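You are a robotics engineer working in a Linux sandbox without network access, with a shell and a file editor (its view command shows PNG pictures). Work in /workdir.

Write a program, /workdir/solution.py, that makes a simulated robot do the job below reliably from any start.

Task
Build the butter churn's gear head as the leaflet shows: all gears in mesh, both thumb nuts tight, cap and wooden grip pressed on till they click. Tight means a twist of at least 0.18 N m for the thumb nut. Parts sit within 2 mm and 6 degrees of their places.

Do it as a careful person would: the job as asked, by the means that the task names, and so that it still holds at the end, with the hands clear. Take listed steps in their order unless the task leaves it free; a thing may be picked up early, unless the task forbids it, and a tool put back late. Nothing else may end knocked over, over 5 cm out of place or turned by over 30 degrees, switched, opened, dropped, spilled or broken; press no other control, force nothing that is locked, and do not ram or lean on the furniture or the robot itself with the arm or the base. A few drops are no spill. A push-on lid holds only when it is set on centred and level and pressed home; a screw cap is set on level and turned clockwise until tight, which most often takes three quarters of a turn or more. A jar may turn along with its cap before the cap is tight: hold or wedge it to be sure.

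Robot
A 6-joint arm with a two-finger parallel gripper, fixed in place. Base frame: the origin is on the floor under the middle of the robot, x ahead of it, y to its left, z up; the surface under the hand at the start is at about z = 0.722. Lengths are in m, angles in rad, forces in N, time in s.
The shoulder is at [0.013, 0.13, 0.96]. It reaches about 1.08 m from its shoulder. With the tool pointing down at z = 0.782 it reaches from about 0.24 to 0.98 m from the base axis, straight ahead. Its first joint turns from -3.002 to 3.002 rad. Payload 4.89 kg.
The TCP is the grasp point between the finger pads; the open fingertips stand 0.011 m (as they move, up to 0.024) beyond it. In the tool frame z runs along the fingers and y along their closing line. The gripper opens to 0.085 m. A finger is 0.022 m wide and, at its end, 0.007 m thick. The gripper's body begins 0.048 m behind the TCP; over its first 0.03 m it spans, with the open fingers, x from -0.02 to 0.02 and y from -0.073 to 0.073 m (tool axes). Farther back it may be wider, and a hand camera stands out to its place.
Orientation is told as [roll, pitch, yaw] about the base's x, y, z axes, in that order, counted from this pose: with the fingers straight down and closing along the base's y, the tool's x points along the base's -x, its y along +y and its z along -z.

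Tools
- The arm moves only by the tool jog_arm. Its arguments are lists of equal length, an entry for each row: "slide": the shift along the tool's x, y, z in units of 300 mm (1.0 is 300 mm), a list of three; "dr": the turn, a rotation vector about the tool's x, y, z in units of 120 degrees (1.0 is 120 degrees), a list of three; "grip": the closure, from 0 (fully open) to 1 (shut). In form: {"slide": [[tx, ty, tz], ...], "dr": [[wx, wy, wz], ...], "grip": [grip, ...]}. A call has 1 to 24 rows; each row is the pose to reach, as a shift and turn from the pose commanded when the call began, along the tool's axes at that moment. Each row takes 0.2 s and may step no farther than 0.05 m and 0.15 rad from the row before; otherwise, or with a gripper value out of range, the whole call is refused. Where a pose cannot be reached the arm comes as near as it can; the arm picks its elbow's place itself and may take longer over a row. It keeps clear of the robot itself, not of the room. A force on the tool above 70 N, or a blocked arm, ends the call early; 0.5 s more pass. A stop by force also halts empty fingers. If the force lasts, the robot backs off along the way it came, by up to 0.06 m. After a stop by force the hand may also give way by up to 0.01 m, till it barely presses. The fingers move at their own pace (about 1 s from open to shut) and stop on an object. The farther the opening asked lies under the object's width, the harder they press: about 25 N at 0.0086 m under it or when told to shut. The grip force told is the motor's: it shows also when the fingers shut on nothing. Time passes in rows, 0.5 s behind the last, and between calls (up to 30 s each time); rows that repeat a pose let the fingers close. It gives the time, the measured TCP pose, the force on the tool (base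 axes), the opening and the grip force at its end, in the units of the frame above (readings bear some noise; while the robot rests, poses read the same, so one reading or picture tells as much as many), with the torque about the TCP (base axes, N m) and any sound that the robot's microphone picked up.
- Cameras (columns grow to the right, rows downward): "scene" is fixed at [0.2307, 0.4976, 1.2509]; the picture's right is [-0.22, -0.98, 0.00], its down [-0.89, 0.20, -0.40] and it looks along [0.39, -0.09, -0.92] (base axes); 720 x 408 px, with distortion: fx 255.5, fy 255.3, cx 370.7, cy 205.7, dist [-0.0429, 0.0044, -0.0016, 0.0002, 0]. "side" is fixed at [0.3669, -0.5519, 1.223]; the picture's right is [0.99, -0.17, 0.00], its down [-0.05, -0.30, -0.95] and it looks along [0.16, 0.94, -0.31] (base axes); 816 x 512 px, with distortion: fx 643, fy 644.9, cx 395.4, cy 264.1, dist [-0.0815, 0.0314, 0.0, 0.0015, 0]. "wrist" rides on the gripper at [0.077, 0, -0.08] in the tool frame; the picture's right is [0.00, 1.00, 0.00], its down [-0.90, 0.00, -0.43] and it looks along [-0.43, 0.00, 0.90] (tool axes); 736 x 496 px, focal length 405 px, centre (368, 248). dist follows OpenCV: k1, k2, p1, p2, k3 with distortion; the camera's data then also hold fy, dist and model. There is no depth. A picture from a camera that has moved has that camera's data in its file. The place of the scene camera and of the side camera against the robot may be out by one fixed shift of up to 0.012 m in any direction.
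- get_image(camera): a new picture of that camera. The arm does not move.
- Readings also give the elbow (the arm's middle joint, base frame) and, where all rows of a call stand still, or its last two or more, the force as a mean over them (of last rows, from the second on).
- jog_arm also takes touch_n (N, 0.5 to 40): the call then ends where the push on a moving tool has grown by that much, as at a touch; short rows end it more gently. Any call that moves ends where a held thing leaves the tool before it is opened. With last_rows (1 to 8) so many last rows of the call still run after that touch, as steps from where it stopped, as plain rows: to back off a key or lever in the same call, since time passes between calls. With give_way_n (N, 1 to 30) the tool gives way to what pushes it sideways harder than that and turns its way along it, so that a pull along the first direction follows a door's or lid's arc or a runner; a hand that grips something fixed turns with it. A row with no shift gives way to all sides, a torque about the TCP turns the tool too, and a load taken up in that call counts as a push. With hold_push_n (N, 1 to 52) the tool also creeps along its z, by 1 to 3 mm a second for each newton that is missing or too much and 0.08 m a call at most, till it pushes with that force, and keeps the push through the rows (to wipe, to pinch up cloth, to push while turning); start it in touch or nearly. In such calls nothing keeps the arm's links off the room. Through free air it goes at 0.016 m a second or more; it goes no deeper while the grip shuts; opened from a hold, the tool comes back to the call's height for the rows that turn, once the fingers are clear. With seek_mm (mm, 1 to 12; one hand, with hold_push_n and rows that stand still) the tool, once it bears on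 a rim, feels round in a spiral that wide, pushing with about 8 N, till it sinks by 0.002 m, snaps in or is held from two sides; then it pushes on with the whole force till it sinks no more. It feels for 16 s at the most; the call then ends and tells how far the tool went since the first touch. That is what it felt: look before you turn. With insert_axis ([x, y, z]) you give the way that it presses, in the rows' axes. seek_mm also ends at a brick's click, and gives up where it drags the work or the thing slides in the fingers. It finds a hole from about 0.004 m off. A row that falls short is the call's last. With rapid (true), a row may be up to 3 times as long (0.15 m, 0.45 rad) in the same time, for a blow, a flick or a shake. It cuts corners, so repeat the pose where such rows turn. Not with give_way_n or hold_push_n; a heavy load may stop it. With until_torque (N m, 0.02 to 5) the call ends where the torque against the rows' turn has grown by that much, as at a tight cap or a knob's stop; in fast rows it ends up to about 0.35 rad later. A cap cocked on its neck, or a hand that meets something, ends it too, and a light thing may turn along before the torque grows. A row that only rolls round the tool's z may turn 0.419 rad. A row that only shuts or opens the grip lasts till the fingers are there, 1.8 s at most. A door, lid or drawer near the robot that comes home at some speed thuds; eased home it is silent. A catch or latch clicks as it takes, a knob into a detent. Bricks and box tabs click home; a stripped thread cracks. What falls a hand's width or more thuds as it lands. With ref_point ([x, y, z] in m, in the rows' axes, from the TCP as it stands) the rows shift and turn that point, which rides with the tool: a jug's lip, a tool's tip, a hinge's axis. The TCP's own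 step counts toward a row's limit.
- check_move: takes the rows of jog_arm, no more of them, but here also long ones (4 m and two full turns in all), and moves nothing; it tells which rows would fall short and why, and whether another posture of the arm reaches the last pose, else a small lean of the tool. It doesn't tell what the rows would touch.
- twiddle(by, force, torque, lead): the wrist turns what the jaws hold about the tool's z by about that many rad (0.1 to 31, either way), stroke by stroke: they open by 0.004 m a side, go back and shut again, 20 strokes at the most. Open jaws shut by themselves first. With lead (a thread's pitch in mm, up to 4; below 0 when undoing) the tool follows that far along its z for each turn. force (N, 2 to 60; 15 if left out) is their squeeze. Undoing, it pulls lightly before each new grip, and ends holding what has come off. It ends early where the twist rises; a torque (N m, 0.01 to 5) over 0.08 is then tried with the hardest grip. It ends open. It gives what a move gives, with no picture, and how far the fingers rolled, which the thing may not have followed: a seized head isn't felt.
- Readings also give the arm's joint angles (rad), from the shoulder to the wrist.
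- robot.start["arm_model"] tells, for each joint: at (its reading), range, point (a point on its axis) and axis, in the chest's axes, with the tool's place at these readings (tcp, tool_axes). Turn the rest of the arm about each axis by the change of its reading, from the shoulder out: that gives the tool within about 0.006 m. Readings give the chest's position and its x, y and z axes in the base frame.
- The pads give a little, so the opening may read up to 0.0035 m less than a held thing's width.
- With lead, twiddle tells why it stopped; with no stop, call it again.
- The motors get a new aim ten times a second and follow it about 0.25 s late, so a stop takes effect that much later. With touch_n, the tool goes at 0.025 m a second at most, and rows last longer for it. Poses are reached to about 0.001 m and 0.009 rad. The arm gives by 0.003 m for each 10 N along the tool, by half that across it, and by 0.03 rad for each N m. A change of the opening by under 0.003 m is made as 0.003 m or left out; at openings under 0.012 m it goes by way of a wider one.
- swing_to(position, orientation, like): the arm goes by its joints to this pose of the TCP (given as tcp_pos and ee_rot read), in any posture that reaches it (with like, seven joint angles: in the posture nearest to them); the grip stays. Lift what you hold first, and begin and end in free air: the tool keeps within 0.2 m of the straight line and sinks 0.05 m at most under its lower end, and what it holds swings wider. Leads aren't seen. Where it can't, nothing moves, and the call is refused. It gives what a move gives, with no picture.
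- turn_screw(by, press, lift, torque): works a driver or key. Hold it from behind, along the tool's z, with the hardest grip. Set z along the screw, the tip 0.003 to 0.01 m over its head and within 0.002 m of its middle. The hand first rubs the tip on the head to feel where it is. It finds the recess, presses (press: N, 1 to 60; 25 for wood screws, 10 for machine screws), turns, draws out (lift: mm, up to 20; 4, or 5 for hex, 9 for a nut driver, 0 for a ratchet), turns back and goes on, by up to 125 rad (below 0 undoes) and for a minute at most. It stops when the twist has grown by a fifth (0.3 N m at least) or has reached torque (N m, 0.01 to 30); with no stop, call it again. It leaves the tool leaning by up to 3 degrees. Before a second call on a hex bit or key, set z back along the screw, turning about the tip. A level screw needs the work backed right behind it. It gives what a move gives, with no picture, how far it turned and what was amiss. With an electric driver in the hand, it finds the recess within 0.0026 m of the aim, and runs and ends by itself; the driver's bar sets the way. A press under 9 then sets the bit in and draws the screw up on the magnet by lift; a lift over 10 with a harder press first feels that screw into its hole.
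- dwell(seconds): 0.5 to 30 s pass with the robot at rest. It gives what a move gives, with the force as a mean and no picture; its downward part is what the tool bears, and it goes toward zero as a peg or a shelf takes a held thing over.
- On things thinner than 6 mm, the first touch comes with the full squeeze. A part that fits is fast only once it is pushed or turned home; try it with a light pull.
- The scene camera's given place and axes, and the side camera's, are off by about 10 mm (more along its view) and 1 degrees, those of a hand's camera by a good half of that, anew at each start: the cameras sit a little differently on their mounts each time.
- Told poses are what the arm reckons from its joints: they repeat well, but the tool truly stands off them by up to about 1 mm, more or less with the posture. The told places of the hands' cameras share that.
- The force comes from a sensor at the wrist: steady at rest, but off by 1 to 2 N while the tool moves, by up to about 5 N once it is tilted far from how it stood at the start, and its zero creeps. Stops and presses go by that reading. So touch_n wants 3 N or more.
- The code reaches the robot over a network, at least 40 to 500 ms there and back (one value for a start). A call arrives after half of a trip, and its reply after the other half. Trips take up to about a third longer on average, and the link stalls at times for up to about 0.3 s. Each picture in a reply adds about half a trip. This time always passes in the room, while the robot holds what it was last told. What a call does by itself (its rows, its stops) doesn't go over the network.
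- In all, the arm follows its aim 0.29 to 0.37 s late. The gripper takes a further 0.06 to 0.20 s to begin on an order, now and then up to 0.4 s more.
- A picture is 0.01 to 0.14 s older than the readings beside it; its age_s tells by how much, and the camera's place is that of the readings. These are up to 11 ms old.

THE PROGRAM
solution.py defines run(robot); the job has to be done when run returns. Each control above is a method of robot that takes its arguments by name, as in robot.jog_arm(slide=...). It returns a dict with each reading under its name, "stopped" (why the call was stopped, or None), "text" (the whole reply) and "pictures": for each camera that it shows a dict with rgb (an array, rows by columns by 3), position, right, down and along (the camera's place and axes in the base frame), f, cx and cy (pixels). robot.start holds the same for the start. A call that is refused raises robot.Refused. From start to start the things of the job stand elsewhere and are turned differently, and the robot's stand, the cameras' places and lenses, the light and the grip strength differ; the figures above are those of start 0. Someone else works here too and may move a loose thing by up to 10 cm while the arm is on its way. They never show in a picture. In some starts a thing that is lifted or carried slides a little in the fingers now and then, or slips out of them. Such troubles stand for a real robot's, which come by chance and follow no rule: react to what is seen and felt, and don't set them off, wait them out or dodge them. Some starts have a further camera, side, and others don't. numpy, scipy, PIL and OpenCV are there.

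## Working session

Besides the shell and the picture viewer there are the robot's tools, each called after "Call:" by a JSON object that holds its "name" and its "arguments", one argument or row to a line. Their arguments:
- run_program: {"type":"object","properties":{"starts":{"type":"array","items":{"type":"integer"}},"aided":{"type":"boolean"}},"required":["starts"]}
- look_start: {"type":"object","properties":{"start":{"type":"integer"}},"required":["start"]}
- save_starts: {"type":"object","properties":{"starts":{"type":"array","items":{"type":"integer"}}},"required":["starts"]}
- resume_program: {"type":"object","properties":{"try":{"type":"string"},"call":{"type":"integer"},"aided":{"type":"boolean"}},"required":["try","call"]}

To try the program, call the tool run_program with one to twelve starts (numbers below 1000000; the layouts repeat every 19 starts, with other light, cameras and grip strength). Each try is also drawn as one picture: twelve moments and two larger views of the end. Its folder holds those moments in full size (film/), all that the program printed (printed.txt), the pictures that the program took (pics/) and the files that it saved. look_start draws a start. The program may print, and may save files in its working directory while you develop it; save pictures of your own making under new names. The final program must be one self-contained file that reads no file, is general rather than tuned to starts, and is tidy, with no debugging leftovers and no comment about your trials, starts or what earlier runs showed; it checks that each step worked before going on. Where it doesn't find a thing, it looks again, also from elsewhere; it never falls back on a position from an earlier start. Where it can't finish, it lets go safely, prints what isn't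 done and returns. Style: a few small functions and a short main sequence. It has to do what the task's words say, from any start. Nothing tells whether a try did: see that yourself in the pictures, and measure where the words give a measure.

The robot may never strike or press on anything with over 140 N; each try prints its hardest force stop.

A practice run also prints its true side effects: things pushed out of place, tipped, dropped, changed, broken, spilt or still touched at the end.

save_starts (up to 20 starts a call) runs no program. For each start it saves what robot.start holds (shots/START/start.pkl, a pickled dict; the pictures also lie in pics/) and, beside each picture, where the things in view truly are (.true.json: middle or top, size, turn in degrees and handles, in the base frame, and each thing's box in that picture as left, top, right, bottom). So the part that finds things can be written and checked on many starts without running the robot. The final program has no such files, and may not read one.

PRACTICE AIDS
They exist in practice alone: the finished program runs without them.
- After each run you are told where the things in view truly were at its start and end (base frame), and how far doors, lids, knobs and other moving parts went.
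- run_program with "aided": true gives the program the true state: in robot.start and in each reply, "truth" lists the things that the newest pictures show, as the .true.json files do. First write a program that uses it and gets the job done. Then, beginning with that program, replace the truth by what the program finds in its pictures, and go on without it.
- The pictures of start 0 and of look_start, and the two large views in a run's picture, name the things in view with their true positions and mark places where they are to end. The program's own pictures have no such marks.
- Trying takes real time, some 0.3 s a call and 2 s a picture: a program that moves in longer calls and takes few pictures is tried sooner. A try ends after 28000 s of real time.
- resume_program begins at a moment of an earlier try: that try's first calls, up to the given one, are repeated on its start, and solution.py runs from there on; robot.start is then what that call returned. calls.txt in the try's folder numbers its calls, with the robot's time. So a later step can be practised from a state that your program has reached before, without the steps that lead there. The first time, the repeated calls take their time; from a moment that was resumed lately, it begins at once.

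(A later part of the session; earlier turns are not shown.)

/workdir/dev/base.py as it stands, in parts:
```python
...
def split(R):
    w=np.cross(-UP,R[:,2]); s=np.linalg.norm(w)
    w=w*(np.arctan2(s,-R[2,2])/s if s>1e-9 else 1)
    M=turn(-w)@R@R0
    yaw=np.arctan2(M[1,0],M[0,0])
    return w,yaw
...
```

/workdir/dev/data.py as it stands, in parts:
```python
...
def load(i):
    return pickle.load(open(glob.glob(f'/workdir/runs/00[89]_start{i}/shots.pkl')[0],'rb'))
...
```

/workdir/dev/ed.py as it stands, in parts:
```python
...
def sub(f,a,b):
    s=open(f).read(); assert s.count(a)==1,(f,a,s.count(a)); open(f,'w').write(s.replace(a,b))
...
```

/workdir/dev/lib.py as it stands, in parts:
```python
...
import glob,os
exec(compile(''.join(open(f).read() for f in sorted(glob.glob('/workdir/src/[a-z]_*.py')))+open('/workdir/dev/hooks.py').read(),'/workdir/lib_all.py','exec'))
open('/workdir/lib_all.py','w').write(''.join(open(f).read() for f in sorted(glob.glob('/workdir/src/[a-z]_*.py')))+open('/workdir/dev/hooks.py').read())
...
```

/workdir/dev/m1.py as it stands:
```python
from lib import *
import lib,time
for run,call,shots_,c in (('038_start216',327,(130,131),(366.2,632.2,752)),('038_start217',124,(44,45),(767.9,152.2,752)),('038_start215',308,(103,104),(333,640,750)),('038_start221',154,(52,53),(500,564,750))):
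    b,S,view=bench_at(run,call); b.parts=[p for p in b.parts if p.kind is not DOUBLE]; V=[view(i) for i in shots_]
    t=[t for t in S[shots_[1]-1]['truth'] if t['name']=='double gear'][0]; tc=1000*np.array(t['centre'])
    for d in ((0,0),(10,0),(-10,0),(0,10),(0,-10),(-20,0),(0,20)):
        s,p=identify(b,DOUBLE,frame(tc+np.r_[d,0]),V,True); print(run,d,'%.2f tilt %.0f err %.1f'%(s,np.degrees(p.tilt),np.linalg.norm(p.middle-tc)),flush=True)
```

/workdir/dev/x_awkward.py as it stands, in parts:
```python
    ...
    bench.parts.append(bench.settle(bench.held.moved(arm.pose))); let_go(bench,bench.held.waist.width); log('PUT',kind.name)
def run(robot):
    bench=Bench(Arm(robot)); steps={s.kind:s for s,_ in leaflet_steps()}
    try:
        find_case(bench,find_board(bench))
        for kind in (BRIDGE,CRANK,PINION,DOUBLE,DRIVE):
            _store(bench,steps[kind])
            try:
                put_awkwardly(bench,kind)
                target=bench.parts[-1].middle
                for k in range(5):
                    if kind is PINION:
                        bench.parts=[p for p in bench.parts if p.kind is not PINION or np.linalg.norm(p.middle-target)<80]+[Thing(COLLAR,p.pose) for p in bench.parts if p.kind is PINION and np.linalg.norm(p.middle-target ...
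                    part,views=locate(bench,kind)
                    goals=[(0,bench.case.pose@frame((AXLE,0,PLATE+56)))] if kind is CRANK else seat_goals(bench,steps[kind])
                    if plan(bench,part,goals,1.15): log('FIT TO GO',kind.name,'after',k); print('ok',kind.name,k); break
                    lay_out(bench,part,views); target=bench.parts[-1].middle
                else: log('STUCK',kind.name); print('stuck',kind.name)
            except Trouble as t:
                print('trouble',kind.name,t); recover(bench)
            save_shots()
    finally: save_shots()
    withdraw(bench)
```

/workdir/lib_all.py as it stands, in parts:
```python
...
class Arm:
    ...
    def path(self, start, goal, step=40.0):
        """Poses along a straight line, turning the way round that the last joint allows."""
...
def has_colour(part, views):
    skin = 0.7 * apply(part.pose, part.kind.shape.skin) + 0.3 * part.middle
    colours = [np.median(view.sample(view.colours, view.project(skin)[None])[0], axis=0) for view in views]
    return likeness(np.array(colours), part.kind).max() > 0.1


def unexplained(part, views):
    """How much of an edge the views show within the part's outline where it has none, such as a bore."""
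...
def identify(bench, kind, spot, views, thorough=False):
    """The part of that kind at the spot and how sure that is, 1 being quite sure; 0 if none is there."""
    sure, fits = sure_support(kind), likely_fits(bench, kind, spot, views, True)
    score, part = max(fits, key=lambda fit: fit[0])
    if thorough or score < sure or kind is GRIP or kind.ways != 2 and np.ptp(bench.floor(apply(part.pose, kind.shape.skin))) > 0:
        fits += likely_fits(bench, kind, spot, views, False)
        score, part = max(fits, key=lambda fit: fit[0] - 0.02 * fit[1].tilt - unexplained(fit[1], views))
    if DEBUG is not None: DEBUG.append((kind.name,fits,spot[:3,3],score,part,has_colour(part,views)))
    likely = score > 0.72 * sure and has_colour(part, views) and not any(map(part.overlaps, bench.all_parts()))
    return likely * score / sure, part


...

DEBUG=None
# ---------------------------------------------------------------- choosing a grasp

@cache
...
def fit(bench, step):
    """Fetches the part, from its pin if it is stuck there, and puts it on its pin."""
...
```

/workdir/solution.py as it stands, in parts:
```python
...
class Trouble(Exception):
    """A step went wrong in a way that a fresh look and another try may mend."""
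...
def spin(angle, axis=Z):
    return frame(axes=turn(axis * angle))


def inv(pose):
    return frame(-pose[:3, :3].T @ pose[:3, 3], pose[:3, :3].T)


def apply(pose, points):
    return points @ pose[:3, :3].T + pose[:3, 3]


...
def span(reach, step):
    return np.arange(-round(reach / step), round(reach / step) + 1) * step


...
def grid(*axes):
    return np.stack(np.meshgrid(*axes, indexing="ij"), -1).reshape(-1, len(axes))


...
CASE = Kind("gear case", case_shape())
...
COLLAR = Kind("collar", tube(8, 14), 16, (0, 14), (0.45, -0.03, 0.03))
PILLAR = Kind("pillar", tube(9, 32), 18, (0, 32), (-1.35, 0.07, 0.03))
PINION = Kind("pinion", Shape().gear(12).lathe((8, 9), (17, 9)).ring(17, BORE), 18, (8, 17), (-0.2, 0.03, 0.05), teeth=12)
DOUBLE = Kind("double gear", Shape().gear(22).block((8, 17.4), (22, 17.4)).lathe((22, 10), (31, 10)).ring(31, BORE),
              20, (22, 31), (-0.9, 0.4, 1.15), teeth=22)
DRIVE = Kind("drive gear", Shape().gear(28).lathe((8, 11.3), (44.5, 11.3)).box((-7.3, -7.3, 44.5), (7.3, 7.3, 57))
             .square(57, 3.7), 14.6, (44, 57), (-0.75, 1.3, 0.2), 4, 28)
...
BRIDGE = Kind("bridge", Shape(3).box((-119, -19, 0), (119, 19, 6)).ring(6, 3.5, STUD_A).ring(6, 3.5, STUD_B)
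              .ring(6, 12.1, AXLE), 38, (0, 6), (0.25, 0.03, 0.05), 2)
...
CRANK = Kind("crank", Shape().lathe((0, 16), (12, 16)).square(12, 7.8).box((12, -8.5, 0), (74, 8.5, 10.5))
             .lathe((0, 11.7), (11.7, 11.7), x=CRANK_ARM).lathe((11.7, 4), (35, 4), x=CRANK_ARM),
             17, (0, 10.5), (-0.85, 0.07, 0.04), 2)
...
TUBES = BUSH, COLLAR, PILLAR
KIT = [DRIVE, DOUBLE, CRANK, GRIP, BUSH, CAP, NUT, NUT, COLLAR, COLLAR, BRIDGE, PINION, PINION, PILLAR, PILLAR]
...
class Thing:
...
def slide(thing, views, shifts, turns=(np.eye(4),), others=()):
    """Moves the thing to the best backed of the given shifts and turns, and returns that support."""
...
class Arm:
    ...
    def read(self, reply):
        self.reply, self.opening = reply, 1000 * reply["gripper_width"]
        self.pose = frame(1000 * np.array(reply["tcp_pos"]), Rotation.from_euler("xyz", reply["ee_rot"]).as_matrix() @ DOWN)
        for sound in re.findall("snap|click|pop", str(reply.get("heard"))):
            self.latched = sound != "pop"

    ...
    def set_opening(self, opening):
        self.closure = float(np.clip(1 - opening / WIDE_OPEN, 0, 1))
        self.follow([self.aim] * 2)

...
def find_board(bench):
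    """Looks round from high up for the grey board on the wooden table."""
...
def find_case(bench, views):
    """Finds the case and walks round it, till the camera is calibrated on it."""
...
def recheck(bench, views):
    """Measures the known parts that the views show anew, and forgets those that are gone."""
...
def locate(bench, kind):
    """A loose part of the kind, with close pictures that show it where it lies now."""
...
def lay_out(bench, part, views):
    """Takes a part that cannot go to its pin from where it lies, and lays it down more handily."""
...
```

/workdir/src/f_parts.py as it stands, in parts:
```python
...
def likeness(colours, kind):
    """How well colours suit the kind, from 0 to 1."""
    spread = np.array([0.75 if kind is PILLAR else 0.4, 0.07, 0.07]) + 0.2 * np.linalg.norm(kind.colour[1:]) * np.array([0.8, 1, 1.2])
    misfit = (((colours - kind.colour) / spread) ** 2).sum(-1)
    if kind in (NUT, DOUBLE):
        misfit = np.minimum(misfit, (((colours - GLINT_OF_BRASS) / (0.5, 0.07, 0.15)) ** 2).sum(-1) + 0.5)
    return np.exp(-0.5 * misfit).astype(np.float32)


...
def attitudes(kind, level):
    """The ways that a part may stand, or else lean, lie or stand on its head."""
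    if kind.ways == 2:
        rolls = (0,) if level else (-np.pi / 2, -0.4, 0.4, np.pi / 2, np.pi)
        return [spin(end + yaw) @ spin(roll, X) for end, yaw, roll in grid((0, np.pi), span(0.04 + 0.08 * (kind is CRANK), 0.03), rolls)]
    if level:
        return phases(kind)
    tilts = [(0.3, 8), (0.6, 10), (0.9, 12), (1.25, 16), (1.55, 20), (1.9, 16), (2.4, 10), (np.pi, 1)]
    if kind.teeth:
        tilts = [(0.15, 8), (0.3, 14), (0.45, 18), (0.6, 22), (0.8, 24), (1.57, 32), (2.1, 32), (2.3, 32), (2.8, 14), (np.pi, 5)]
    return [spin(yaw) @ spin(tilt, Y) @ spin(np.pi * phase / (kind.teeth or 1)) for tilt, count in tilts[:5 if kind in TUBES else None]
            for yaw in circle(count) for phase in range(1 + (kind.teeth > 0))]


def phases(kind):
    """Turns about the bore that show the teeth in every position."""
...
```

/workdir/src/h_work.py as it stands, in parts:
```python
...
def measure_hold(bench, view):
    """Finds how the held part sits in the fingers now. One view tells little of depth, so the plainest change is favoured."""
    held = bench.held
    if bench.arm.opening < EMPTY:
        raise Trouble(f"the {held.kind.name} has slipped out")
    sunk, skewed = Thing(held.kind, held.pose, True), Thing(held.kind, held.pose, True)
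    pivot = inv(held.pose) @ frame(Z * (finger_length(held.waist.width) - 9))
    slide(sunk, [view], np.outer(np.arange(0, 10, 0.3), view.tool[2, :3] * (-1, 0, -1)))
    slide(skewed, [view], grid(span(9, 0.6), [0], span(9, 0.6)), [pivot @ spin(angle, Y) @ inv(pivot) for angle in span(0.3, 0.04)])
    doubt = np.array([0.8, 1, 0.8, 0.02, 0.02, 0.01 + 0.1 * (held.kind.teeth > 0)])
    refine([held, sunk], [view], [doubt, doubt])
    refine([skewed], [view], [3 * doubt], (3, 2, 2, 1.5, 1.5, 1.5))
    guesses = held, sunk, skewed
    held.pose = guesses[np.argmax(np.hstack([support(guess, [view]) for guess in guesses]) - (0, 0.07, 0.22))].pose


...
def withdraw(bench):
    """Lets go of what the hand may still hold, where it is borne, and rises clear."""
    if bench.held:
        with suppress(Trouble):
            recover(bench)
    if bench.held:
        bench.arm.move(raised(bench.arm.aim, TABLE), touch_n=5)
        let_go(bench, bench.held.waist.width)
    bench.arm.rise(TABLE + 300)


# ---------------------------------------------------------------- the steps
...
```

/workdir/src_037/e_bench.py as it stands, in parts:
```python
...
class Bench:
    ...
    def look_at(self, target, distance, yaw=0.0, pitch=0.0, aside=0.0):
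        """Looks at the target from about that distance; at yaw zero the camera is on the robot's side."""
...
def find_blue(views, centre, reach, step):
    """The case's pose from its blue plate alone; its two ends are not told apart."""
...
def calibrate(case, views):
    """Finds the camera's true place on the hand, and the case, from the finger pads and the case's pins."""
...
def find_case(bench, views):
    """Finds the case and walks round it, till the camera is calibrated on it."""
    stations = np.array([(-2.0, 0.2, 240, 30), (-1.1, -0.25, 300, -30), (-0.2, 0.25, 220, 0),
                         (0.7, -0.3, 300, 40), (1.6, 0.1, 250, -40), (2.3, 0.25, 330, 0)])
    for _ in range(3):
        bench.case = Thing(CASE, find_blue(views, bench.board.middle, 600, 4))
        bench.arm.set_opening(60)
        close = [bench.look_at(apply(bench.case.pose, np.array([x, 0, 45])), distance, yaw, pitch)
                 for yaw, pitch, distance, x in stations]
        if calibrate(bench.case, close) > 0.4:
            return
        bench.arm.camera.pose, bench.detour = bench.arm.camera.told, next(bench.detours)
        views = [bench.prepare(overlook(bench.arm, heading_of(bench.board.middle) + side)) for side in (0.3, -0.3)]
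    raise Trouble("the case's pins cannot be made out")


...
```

View /workdir/pics/t.png

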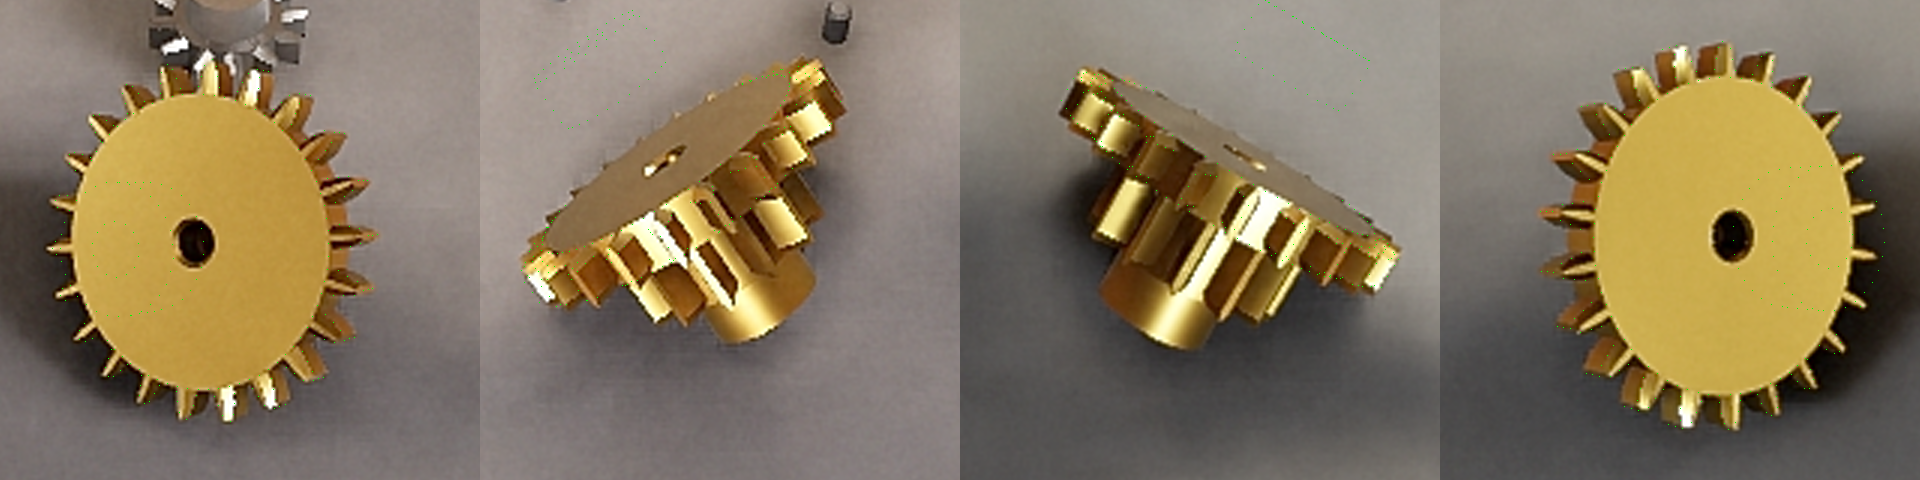

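```bash
cd /workdir; cat > /tmp/e3.py <<'E'
import sys; sys.path.insert(0,'dev')
from ed import *
sub('src/f_parts.py',"key=lambda fit: fit[0] - 0.02 * fit[1].tilt - unexplained(fit[1], views))","key=lambda fit: fit[0] - 0.02 * fit[1].tilt - (0 if kind.teeth else unexplained(fit[1], views)))")
E
python /tmp/e3.py; ./py dev/m1.py > /tmp/a.txt 2>&1 &
sleep 20; cd /workdir; sed -e "s/^for run,call/import types; src=open('lib_all.py').read().replace('if kind.teeth and not level:','if False:'); exec(src[src.index('def likely_fits'):src.index('def views_of')],lib.__dict__)\nfor run,call/" dev/m1.py > dev/m1b.py; ./py dev/m1b.py > /tmp/b.txt 2>&1; wait; paste /tmp/a.txt /tmp/b.txt | cut -c1-140
```

```text
038_start216 (0, 0) 1.28 tilt 130 err 1.8	038_start216 (0, 0) 1.28 tilt 130 err 1.8
038_start216 (10, 0) 1.26 tilt 130 err 1.8	038_start216 (10, 0) 1.26 tilt 130 err 1.8
038_start216 (-10, 0) 1.28 tilt 130 err 1.8	038_start216 (-10, 0) 1.28 tilt 130 err 1.8
038_start216 (0, 10) 1.28 tilt 130 err 1.8	038_start216 (0, 10) 1.28 tilt 130 err 1.8
038_start216 (0, -10) 1.28 tilt 130 err 1.8	038_start216 (0, -10) 1.28 tilt 130 err 1.8
038_start216 (-20, 0) 1.28 tilt 130 err 1.8	038_start216 (-20, 0) 0.95 tilt 50 err 23.3
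038_start216 (0, 20) 0.00 tilt 134 err 14.8	038_start216 (0, 20) 0.00 tilt 134 err 14.8
038_start217 (0, 0) 1.29 tilt 131 err 0.8	038_start217 (0, 0) 1.29 tilt 131 err 0.8
038_start217 (10, 0) 1.28 tilt 131 err 0.9	038_start217 (10, 0) 1.28 tilt 131 err 0.9
038_start217 (-10, 0) 1.28 tilt 131 err 0.9	038_start217 (-10, 0) 1.28 tilt 131 err 0.9
038_start217 (0, 10) 1.28 tilt 131 err 0.9	038_start217 (0, 10) 1.28 tilt 131 err 0.9
038_start217 (0, -10) 1.28 tilt 131 err 0.9	038_start217 (0, -10) 1.28 tilt 131 err 0.9
038_start217 (-20, 0) 0.00 tilt 119 err 18.0	038_start217 (-20, 0) 0.00 tilt 119 err 18.0
038_start217 (0, 20) 0.92 tilt 126 err 1.9	038_start217 (0, 20) 0.00 tilt 45 err 21.2
038_start215 (0, 0) 1.39 tilt 132 err 0.4	038_start215 (0, 0) 1.39 tilt 132 err 0.4
038_start215 (10, 0) 1.39 tilt 132 err 0.4	038_start215 (10, 0) 1.39 tilt 132 err 0.4
038_start215 (-10, 0) 1.39 tilt 132 err 0.4	038_start215 (-10, 0) 1.39 tilt 132 err 0.4
038_start215 (0, 10) 1.39 tilt 132 err 0.4	038_start215 (0, 10) 1.39 tilt 132 err 0.4
038_start215 (0, -10) 1.39 tilt 132 err 0.4	038_start215 (0, -10) 1.39 tilt 132 err 0.4
038_start215 (-20, 0) 1.39 tilt 132 err 0.4	038_start215 (-20, 0) 1.01 tilt 48 err 22.9
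038_start215 (0, 20) 0.00 tilt 1 err 15.7	038_start215 (0, 20) 0.00 tilt 1 err 15.7
038_start221 (0, 0) 1.42 tilt 132 err 0.4	038_start221 (0, 0) 1.42 tilt 132 err 0.4
038_start221 (10, 0) 1.42 tilt 132 err 0.4	038_start221 (10, 0) 1.42 tilt 132 err 0.4
038_start221 (-10, 0) 1.42 tilt 132 err 0.4	038_start221 (-10, 0) 1.42 tilt 132 err 0.4
038_start221 (0, 10) 1.42 tilt 132 err 0.4	038_start221 (0, 10) 1.42 tilt 132 err 0.4
038_start221 (0, -10) 1.42 tilt 132 err 0.4	038_start221 (0, -10) 1.42 tilt 132 err 0.4
038_start221 (-20, 0) 0.00 tilt 48 err 21.1	038_start221 (-20, 0) 0.00 tilt 48 err 21.1
038_start221 (0, 20) 0.00 tilt 1 err 20.1	038_start221 (0, 20) 0.00 tilt 1 err 20.1
```

```bash
cd /workdir; python - <<'E'
s=open('dev/x_awkward.py').read()
s=s.replace("for kind in (BRIDGE,CRANK,PINION,DOUBLE,DRIVE):","for kind in (PINION,PINION,BRIDGE,CRANK):")
s=s.replace("    else:\n        spot=","    else:\n        lay_out(bench,part,views); mine=bench.parts[-1]; bench.parts=[Thing(COLLAR,p.pose) if p.kind is PINION and p is not mine else p for p in bench.parts]; part,views=locate(bench,kind)\n        spot=")
s=s.replace("""                    if kind is PINION:
                        bench.parts=[p for p in bench.parts if p.kind is not PINION or np.linalg.norm(p.middle-target)<80]+[Thing(COLLAR,p.pose) for p in bench.parts if p.kind is PINION and np.linalg.norm(p.middle-target)>=80]
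""","")
s=s.replace("def run(robot):","KIT.remove(PINION); KIT.append(COLLAR); _recheck=recheck\ndef recheck(b,v):\n    keep=[p for p in b.parts if p.kind is COLLAR]; _recheck(b,v); b.parts+=[p for p in keep if p not in b.parts]\ndef run(robot):")
s=s.replace("        find_case(bench,find_board(bench))\n","        find_case(bench,find_board(bench)); KIT.remove(COLLAR); KIT.append(PINION); locate(bench,PINION); KIT.remove(PINION); KIT.append(COLLAR)\n")
open('dev/x_awkward.py','w').write(s)
E
./build dev/hooks.py dev/log.py dev/x_awkward.py; python -m py_compile solution.py && echo ok; rm runs/034*/shots.pkl runs/037*/shots.pkl 2>/dev/null
```

```text
ok
```

Call:
{"name": "run_program", "arguments": {
  "starts": [215,216,217],
  "aided": true
}}

```text
start 215: the program ran to its end; ended at 772 s after 288 calls; force stops 0; side effects: none; picture: runs/039_start215/film.png
truly, at the start (base frame, m): gear case middle [0.559, 0.432, 0.781], turned -153.0 degrees; wide bush middle [0.479, 0.269, 0.732], turned 143.0 degrees; pinion middle [0.696, 0.191, 0.739], turned -21.0 degrees; collar middle [0.738, 0.068, 0.738], turned 52.0 degrees; pinion middle [0.835, 0.108, 0.739], turned -32.0 degrees; collar middle [0.621, 0.118, 0.729], turned -114.0 degrees; double gear middle [0.439, 0.669, 0.746], turned -51.0 degrees; drive gear middle [0.205, 0.676, 0.76], turned 33.0 degrees; pillar middle [0.37, 0.485, 0.747], turned -149.0 degrees; pillar middle [0.812, 0.312, 0.747], turned 69.0 degrees; bridge middle [0.771, 0.275, 0.746], turned -45.0 degrees; crank middle [0.254, 0.761, 0.749], turned -25.0 degrees; thumb nut middle [0.761, 0.413, 0.738], turned -17.0 degrees; thumb nut middle [0.572, 0.194, 0.738], turned 122.0 degrees; axle cap middle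 [0.572, 0.613, 0.739], turned 125.0 degrees; wooden grip middle [0.351, 0.73, 0.744], turned -166.0 degrees
truly, at the end (base frame, m): gear case middle [0.559, 0.432, 0.781], turned -153.0 degrees; wide bush middle [0.479, 0.269, 0.732], turned 143.0 degrees; pinion middle [0.289, 0.541, 0.739], turned -101.0 degrees; collar middle [0.738, 0.068, 0.738], turned 52.0 degrees; pinion middle [0.835, 0.108, 0.739], turned -32.0 degrees; collar middle [0.621, 0.118, 0.729], turned -114.0 degrees; double gear middle [0.439, 0.669, 0.746], turned -51.0 degrees; drive gear middle [0.205, 0.676, 0.76], turned 33.0 degrees; pillar middle [0.37, 0.485, 0.747], turned -149.0 degrees; pillar middle [0.812, 0.312, 0.747], turned 69.0 degrees; bridge middle [0.513, 0.54, 0.734], turned -139.0 degrees; crank middle [0.602, 0.56, 0.749], turned -153.0 degrees; thumb nut middle [0.761, 0.413, 0.738], turned -17.0 degrees; thumb nut middle [0.572, 0.194, 0.738], turned 122.0 degrees; axle cap middle [0.563, 0.623, 0.739], turned 116.0 degrees; wooden grip middle [0.349, 0.736, 0.744], turned 114.0 degrees
trouble pinion the arm stopped on its way (stopped in row 8: the held thing left the tool; the commanded pose is now the measured one)
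ok pinion 2
ok bridge 1
ok crank 1

start 216: the program ran to its end; ended at 855 s after 273 calls; force stops 0; side effects: none; picture: runs/039_start216/film.png
truly, at the start (base frame, m): gear case middle [0.508, 0.414, 0.779], turned -158.0 degrees; wide bush middle [0.476, 0.673, 0.737], turned 56.0 degrees; pinion middle [0.95, 0.258, 0.739], turned -14.0 degrees; collar middle [0.879, 0.16, 0.738], turned -131.0 degrees; pinion middle [0.752, 0.489, 0.739], turned -154.0 degrees; collar middle [0.811, 0.209, 0.738], turned 149.0 degrees; double gear middle [0.366, 0.493, 0.746], turned 21.0 degrees; drive gear middle [0.432, 0.739, 0.76], turned -112.0 degrees; pillar middle [0.622, 0.349, 0.747], turned -35.0 degrees; pillar middle [0.646, 0.559, 0.747], turned 2.0 degrees; bridge middle [0.86, 0.262, 0.746], turned -44.0 degrees; crank middle [0.27, 0.717, 0.749], turned -125.0 degrees; thumb nut middle [0.854, 0.03, 0.738], turned -8.0 degrees; thumb nut middle [0.596, 0.291, 0.738], turned 94.0 degrees; axle cap middle [0.721, 0.43, 0.739], turned -69.0 degrees; wooden grip middle [0.224, 0.588, 0.741], turned -92.0 degrees
truly, at the end (base frame, m): gear case middle [0.508, 0.414, 0.779], turned -158.0 degrees; wide bush middle [0.476, 0.673, 0.737], turned 56.0 degrees; pinion middle [0.95, 0.258, 0.739], turned -14.0 degrees; collar middle [0.879, 0.16, 0.738], turned -131.0 degrees; pinion middle [0.574, 0.591, 0.748], turned -65.0 degrees; collar middle [0.811, 0.209, 0.738], turned 149.0 degrees; double gear middle [0.358, 0.503, 0.746], turned 23.0 degrees; drive gear middle [0.432, 0.739, 0.76], turned -112.0 degrees; pillar middle [0.622, 0.349, 0.747], turned -35.0 degrees; pillar middle [0.646, 0.559, 0.747], turned 2.0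 degrees; bridge middle [0.439, 0.528, 0.734], turned -128.0 degrees; crank middle [0.516, 0.506, 0.749], turned -133.0 degrees; thumb nut middle [0.854, 0.03, 0.738], turned -8.0 degrees; thumb nut middle [0.596, 0.291, 0.738], turned 94.0 degrees; axle cap middle [0.721, 0.43, 0.739], turned -69.0 degrees; wooden grip middle [0.225, 0.587, 0.741], turned -86.0 degrees
trouble pinion the arm stopped on its way (stopped in row 6: the held thing left the tool; the commanded pose is now the measured one)
ok pinion 0
ok bridge 1
ok crank 2

start 217: the program ran to its end; ended at 935 s after 326 calls; force stops 0; side effects: none; picture: runs/039_start217/film.png
truly, at the start (base frame, m): gear case middle [0.502, 0.467, 0.781], turned -122.0 degrees; wide bush middle [0.675, 0.356, 0.737], turned -36.0 degrees; pinion middle [0.831, 0.097, 0.739], turned -149.0 degrees; collar middle [0.642, 0.198, 0.738], turned 24.0 degrees; pinion middle [0.753, 0.475, 0.739], turned 63.0 degrees; collar middle [0.651, 0.381, 0.738], turned -156.0 degrees; double gear middle [0.346, 0.607, 0.746], turned -10.0 degrees; drive gear middle [0.444, 0.75, 0.76], turned 62.0 degrees; pillar middle [0.795, 0.427, 0.747], turned -118.0 degrees; pillar middle [0.674, 0.539, 0.747], turned -44.0 degrees; bridge middle [0.83, 0.279, 0.746], turned -45.0 degrees; crank middle [0.238, 0.737, 0.749], turned 36.0 degrees; thumb nut middle [0.605, 0.269, 0.738], turned -154.0 degrees; thumb nut middle [0.579, 0.231, 0.73], turned 127.0 degrees; axle cap middle [0.232, 0.576, 0.73], turned 131.0 degrees; wooden grip middle [0.655, 0.462, 0.744], turned 158.0 degrees
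truly, at the end (base frame, m): gear case middle [0.502, 0.467, 0.781], turned -122.0 degrees; wide bush middle [0.675, 0.356, 0.737], turned -36.0 degrees; pinion middle [0.831, 0.097, 0.739], turned -149.0 degrees; collar middle [0.642, 0.198, 0.738], turned 24.0 degrees; pinion middle [0.749, 0.144, 0.739], turned 58.0 degrees; collar middle [0.651, 0.381, 0.738], turned -156.0 degrees; double gear middle [0.344, 0.61, 0.746], turned -8.0 degrees; drive gear middle [0.444, 0.75, 0.76], turned 62.0 degrees; pillar middle [0.795, 0.427, 0.747], turned -118.0 degrees; pillar middle [0.674, 0.539, 0.747], turned -44.0 degrees; bridge middle [0.358, 0.557, 0.734], turned -138.0 degrees; crank middle [0.382, 0.534, 0.749], turned -141.0 degrees; thumb nut middle [0.605, 0.269, 0.738], turned -154.0 degrees; thumb nut middle [0.579, 0.231, 0.73], turned 127.0 degrees; axle cap middle [0.232, 0.576, 0.73], turned 131.0 degrees; wooden grip middle [0.657, 0.468, 0.744], turned 78.0 degrees
ok pinion 2
ok pinion 1
ok bridge 1
ok crank 1
```

```bash
cd /workdir; for r in 215 216 217; do echo "## $r"; awk '/===== bridge/{exit} 1' runs/039_start$r/log.txt | grep  "located\|PUT\|TROUB\|FIT\|STUCK\|plan way . \[\|NO AWK" | sed -E 's/ +/ /g; s/\[ /[/g; s/ERR \[[^]]*\]//; s/yaw -?[0-9]+//g' | cut -c1-110; done
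```

```text
## 215
 122.7 located pinion [695.4 190.5 739.7] tilt 0.0   truetilt 0  s 0.55 shot 24
 134.2 located pinion [695.8 190.6 739.4] tilt 0.0   truetilt 0  s 0.55 shot 26
 134.2 plan way 0 [0, 0] tip [0. -0. 9.5]
 176.2 located pinion [290. 544.8 739.3] tilt 0.0   truetilt 0  s 0.54 shot 29
 176.2 plan way 0 [52, 57] tip [6.92 1.85 18.31]
 238.7 located pinion [327.2 542.5 739.5] tilt 0.0   truetilt 0  s 0.58 shot 36
 238.7 plan way 0 [0, 0] tip [-0. 0. 9.5]
 277.4 located pinion [290.4 544.8 739.3] tilt 0.0   truetilt 0  s 0.58 shot 39
 277.4 plan way 0 [52, 57] tip [-0. -7.16 18.31]
 310.4 PUT pinion
 354.5 located pinion [445.3 548.2 739.8] tilt 179.5   truetilt 180  s 0.51 shot 44
 354.5 plan way 1 [42, 6] tip [-3.4 1.04 7.88]
 412.2 located pinion [290.4 545. 743.1] tilt 133.2   truetilt 133  s 0.50 shot 47
 412.2 plan way 1 [59, 42] tip [3.08 0.65 3.13]
 460.4 located pinion [288.7 541. 739.5] tilt 0.0   truetilt 0  s 0.55 shot 50
 460.4 plan way 0 [0, 0] tip [-0. 0. 9.5]
 460.4 FIT TO GO pinion after 2
## 216
 114.5 located pinion [751. 488.6 738.5] tilt 0.0   truetilt 0  s 0.57 shot 24
 129.9 located pinion [750.9 488.6 738.8] tilt 0.0   truetilt 0  s 0.56 shot 26
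 129.9 plan way 0 [0, 0] tip [-0. -0. 9.5]
 173.1 located pinion [354. 628.8 739.2] tilt 0.0   truetilt 0  s 0.55 shot 29
 173.1 plan way 0 [52, 57] tip [-6.2 3.58 18.31]
 196.3 TROUBLE in take the arm stopped on its way (stopped in row 6: the held thing left the tool; the command
 219.2 located pinion [353.6 628.9 738.7] tilt 0.0   truetilt 0  s 0.50 shot 34
 219.2 plan way 0 [0, 0] tip [0. 0. 9.5]
 264.9 located pinion [353.8 629.2 738.7] tilt 0.0   truetilt 0  s 0.51 shot 37
 264.9 plan way 0 [52, 57] tip [-6.2 -3.58 18.31]
 306.2 PUT pinion
 317.4 located pinion [573.3 590.2 747.5] tilt 89.6   truetilt 90  s 0.34 shot 40
 317.4 plan way 0 [61, 30] tip [5.74 -0.06 14.5 ]
 317.4 FIT TO GO pinion after 0
## 217
 124.0 located pinion [752.6 474.8 739.7] tilt 0.0   truetilt 0  s 0.56 shot 24
 136.1 located pinion [752.8 474.7 739.6] tilt 0.0   truetilt 0  s 0.58 shot 26
 136.1 plan way 0 [0, 0] tip [-0. 0. 9.5]
 179.0 located pinion [562.6 334.6 739.8] tilt 0.0   truetilt 0  s 0.59 shot 29
 179.0 plan way 0 [52, 57] tip [-5.06 -5.06 18.31]
 212.5 PUT pinion
 240.6 located pinion [768.5 127. 739.5] tilt 179.6   truetilt 180  s 0.52 shot 34
 240.6 plan way 1 [37, 11] tip [2.42 -2.02 8.22]
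 295.6 located pinion [753.4 142.3 742.7] tilt 134.1   truetilt 134  s 0.40 shot 37
 295.6 plan way 1 [48, 53] tip [3.04 -1.67 6.76]
 347.8 located pinion [755.5 140.7 739.1] tilt 0.0   truetilt 0  s 0.58 shot 40
 347.8 plan way 0 [0, 0] tip [0. 0. 9.5]
 347.8 FIT TO GO pinion after 2
 360.3 located pinion [755.5 141. 739.3] tilt 0.0   truetilt 0  s 0.56 shot 42
 360.3 plan way 0 [0, 0] tip [0. 0. 9.5]
 400.8 located pinion [753.4 144.5 739.8] tilt 0.0   truetilt 0  s 0.56 shot 45
 400.8 plan way 0 [52, 57] tip [-6.92 1.85 18.31]
 432.7 PUT pinion
 445.5 located pinion [578.1 342.1 742.8] tilt 134.0   truetilt 134  s 0.49 shot 48
 445.5 plan way 1 [60, 42] tip [2.88 -1.27 3.13]
 496.4 located pinion [748.8 143.6 739.6] tilt 0.0   truetilt 0  s 0.56 shot 51
 496.4 plan way 0 [0, 0] tip [-0. -0. 9.5]
 496.4 FIT TO GO pinion after 1
```

```bash
cd /workdir; ls dev; ls runs/039_start215 | head -20; head -5 runs/039_start215/calls.txt | cut -c1-200; ls runs/035_start120 | grep -v state_
```

```text
b1.py
b2.py
b3.py
b4.py
b5.py
b6.py
ba.py
base.py
boards.pkl
c1.py
c10.py
c2.py
c3.py
c4.py
c5.py
c6.py
c7.py
c8.py
c9.py
cal.pkl
data.py
dv.py
e1.py
e2.py
e3.py
e4.py
e5.py
ed.py
fix006.npy
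fix006b.npy
fix007.npy
fix007b.npy
g1.py
g2.py
g3.py
g4.py
g5.py
g6.py
geo.py
h1.py
h2.py
h3.py
hooks.py
k1.py
k2.py
k3.py
k4.py
k5.py
k6.py
k7.py
k8.py
k9.py
lg
lib.py
loc.py
loc_035_start120.pkl
loc_035_start126.pkl
loc_035_start127.pkl
loc_035_start129.pkl
loc_035_start131.pkl
loc_035_start174.pkl
loc_036_start133.pkl
loc_036_start134.pkl
loc_036_start135.pkl
loc_036_start138.pkl
loc_036_start140.pkl
loc_036_start141.pkl
loc_extract.py
log.py
m0.py
m1.py
m1b.py
m2.py
m3.py
m4.py
m5.py
m6.py
mock.py
mv.py
p1.py
paths.pkl
pv.py
resume.py
sh.py
sh2.py
sheet.py
show.py
sv.py
t1.py
t10.py
t11.py
t12.py
t2.py
t3.py
t4.py
t5.py
t6.py
t7.py
t8.py
t9.py
tr.py
vis.py
x_awkward.py
x_crank.py
x_drops.py
x_gripviews.py
x_paths.py
calls.txt
film
film.png
log.txt
pics
printed.txt
shots.pkl
solution.py
state_173.pkl
state_247.pkl
state_52.pkl
state_90.pkl
1 1.3 s jog_arm
2 4.5 s jog_arm
3 4.6 s get_image
4 8.4 s jog_arm
5 8.7 s get_image
calls.txt
film
film.png
log.txt
pics
printed.txt
solution.py
```

```bash
cd /workdir
cat > /tmp/e4.py <<'E'
import sys; sys.path.insert(0,'dev')
from ed import *
sub('src/f_parts.py',"    if DEBUG is not None: DEBUG.append((kind.name,fits,spot[:3,3],score,part,has_colour(part,views)))\n","")
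sub('src/f_parts.py',"\n\nDEBUG=None","")
s=open('dev/lib.py').read().split('\n')
s[2:4]=["_src=''.join(open(f).read() for f in sorted(glob.glob('/workdir/src/[a-z]_*.py'))).replace('    likely = score >','    if DEBUG is not None: DEBUG.append((kind.name,fits,spot[:3,3],score,part,has_colour(part,views)))\\n    likely = score >')+'\\nDEBUG=None\\n'+open('/workdir/dev/hooks.py').read()",
"open('/workdir/lib_all.py','w').write(_src); exec(compile(_src,'/workdir/lib_all.py','exec'))"]
open('dev/lib.py','w').write('\n'.join(s))
import glob
fs=sorted(glob.glob('src/[a-z]_*.py'))
for f in fs:
    t=open(f).read().strip('\n')+'\n'
    open(f,'w').write(t+('\n\n' if f!=fs[-1] else ''))
E
python /tmp/e4.py; ./build; python - <<'E'
import ast,re,collections
s=open('/workdir/solution.py').read(); t=ast.parse(s)
names=collections.Counter(re.findall(r'[A-Za-z_]\w*',s))
for n in ast.walk(t):
    if isinstance(n,(ast.FunctionDef,ast.ClassDef)) and names[n.name]<2: print('unused',n.name)
    if isinstance(n,ast.Name) and isinstance(n.ctx,ast.Store) and names[n.id]<2: print('unused var',n.id,n.lineno)
    if isinstance(n,ast.alias) and names[n.asname or n.name]<2: print('unused import',n.name)
    if isinstance(n,ast.FunctionDef):
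        used={m.id for m in ast.walk(n) if isinstance(m,ast.Name) and isinstance(m.ctx,ast.Load)}
        for a in n.args.args:
            if a.arg not in used and a.arg!='self': print('unused arg',n.name,a.arg)
        for m in ast.walk(n):
            if isinstance(m,ast.Name) and isinstance(m.ctx,ast.Store) and m.id not in used and m.id!='_': print('unused local',n.name,m.id)
        if n.end_lineno-n.lineno>24: print('long',n.name,n.end_lineno-n.lineno)
for i,l in enumerate(s.split('\n')):
    if len(l)>130: print(i+1,len(l),l.strip()[:60])
print(len(s.split('\n')), re.findall(r'\n{4,}',s))
E
./py -c "import lib; print(lib.DEBUG)"; python -m pyflakes solution.py 2>&1 | head -3
```

```text
unused arg recover step
long thread_on 33
unused run
975 134 spread = np.array([0.75 if kind is PILLAR else 0.4, 0.07, 0.
1007 137 return [spin(end + yaw) @ spin(roll, X) for end, yaw, roll i
1013 135 return [spin(yaw) @ spin(tilt, Y) @ spin(np.pi * phase / (ki
1288 132 slide(skewed, [view], grid(span(9, 0.6), [0], span(9, 0.6)),
1650 []
None
python3.13: No module named pyflakes
```

```bash
cd /workdir; cat > /tmp/e5.py <<'E'
import sys; sys.path.insert(0,'dev')
from ed import *
sub('src/f_parts.py','''    spread = np.array([0.75 if kind is PILLAR else 0.4, 0.07, 0.07]) + 0.2 * np.linalg.norm(kind.colour[1:]) * np.array([0.8, 1, 1.2])
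''','''    saturation = np.linalg.norm(kind.colour[1:])
    spread = np.array([0.75 if kind is PILLAR else 0.4, 0.07, 0.07]) + saturation * np.array([0.16, 0.2, 0.24])
''')
sub('src/f_parts.py','''        rolls = (0,) if level else (-np.pi / 2, -0.4, 0.4, np.pi / 2, np.pi)
        return [spin(end + yaw) @ spin(roll, X) for end, yaw, roll in grid((0, np.pi), span(0.04 + 0.08 * (kind is CRANK), 0.03), rolls)]
''','''        yaws = span(0.12 if kind is CRANK else 0.04, 0.03)
        rolls = (0,) if level else (-np.pi / 2, -0.4, 0.4, np.pi / 2, np.pi)
        return [spin(end + yaw) @ spin(roll, X) for end, yaw, roll in grid((0, np.pi), yaws, rolls)]
''')
sub('src/f_parts.py','''    tilts = [(0.3, 8), (0.6, 10), (0.9, 12), (1.25, 16), (1.55, 20), (1.9, 16), (2.4, 10), (np.pi, 1)]
    if kind.teeth:
        tilts = [(0.15, 8), (0.3, 14), (0.45, 18), (0.6, 22), (0.8, 24), (1.57, 32), (2.1, 32), (2.3, 32), (2.8, 14), (np.pi, 5)]
    return [spin(yaw) @ spin(tilt, Y) @ spin(np.pi * phase / (kind.teeth or 1)) for tilt, count in tilts[:5 if kind in TUBES else None]
            for yaw in circle(count) for phase in range(1 + (kind.teeth > 0))]
''','''    if kind.teeth:
        tilts = {0.15: 8, 0.3: 14, 0.45: 18, 0.6: 22, 0.8: 24, 1.57: 32, 2.1: 32, 2.3: 32, 2.8: 14, np.pi: 5}
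    else:
        tilts = {0.3: 8, 0.6: 10, 0.9: 12, 1.25: 16, 1.55: 20} | ({} if kind in TUBES else {1.9: 16, 2.4: 10, np.pi: 1})
    return [spin(yaw) @ spin(tilt, Y) @ phase for tilt, directions in tilts.items() for yaw in circle(directions)
            for phase in (map(spin, circle(2) / kind.teeth) if kind.teeth else [np.eye(4)])]
''')
sub('src/h_work.py','''    slide(skewed, [view], grid(span(9, 0.6), [0], span(9, 0.6)), [pivot @ spin(angle, Y) @ inv(pivot) for angle in span(0.3, 0.04)])
''','''    swings = [pivot @ spin(angle, Y) @ inv(pivot) for angle in span(0.3, 0.04)]
    slide(skewed, [view], grid(span(9, 0.6), [0], span(9, 0.6)), swings)
''')
sub('src/e_bench.py','''        bench.case = Thing(CASE, find_blue(views, bench.board.middle, 600, 4))
        bench.arm.set_opening(60)
        close = [bench.look_at(apply(bench.case.pose, np.array([x, 0, 45])), distance, yaw, pitch)
                 for yaw, pitch, distance, x in stations]
        if calibrate(bench.case, close) > 0.4:
            return
''','''        with suppress(Trouble):
            bench.case = Thing(CASE, find_blue(views, bench.board.middle, 600, 4))
            bench.arm.set_opening(60)
            close = [bench.look_at(apply(bench.case.pose, np.array([x, 0, 45])), distance, yaw, pitch)
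                     for yaw, pitch, distance, x in stations]
            if calibrate(bench.case, close) > 0.4:
                return
''')
sub('src/e_bench.py','''raise Trouble("the case's pins cannot be made out")''','''raise Trouble("the case and its pins cannot be made out")''')
E
./py - <<'E'
import sys; sys.path.insert(0,'dev')
import lib,pickle
pickle.dump({(k.name,l):lib.attitudes(k,l) for k in set(lib.KIT) for l in (0,1)},open('/tmp/att.pkl','wb'))
E
python /tmp/e5.py; ./py - <<'E'
import sys; sys.path.insert(0,'dev')
import lib,pickle,numpy as np
old=pickle.load(open('/tmp/att.pkl','rb')); print(all(np.allclose(old[k.name,l],lib.attitudes(k,l)) for k in set(lib.KIT) for l in (0,1)))
E
./build; awk 'length>130' solution.py | wc -l; grep -n "DEBUG\|log(\|pickle\|open(" solution.py; md5sum solution.py
```

```text
True
0
445:        logs = np.log((self.rgb + 4.0) / (self.grey + 4))
d219ed9e48050fb366713635bcf51d02  solution.py
```

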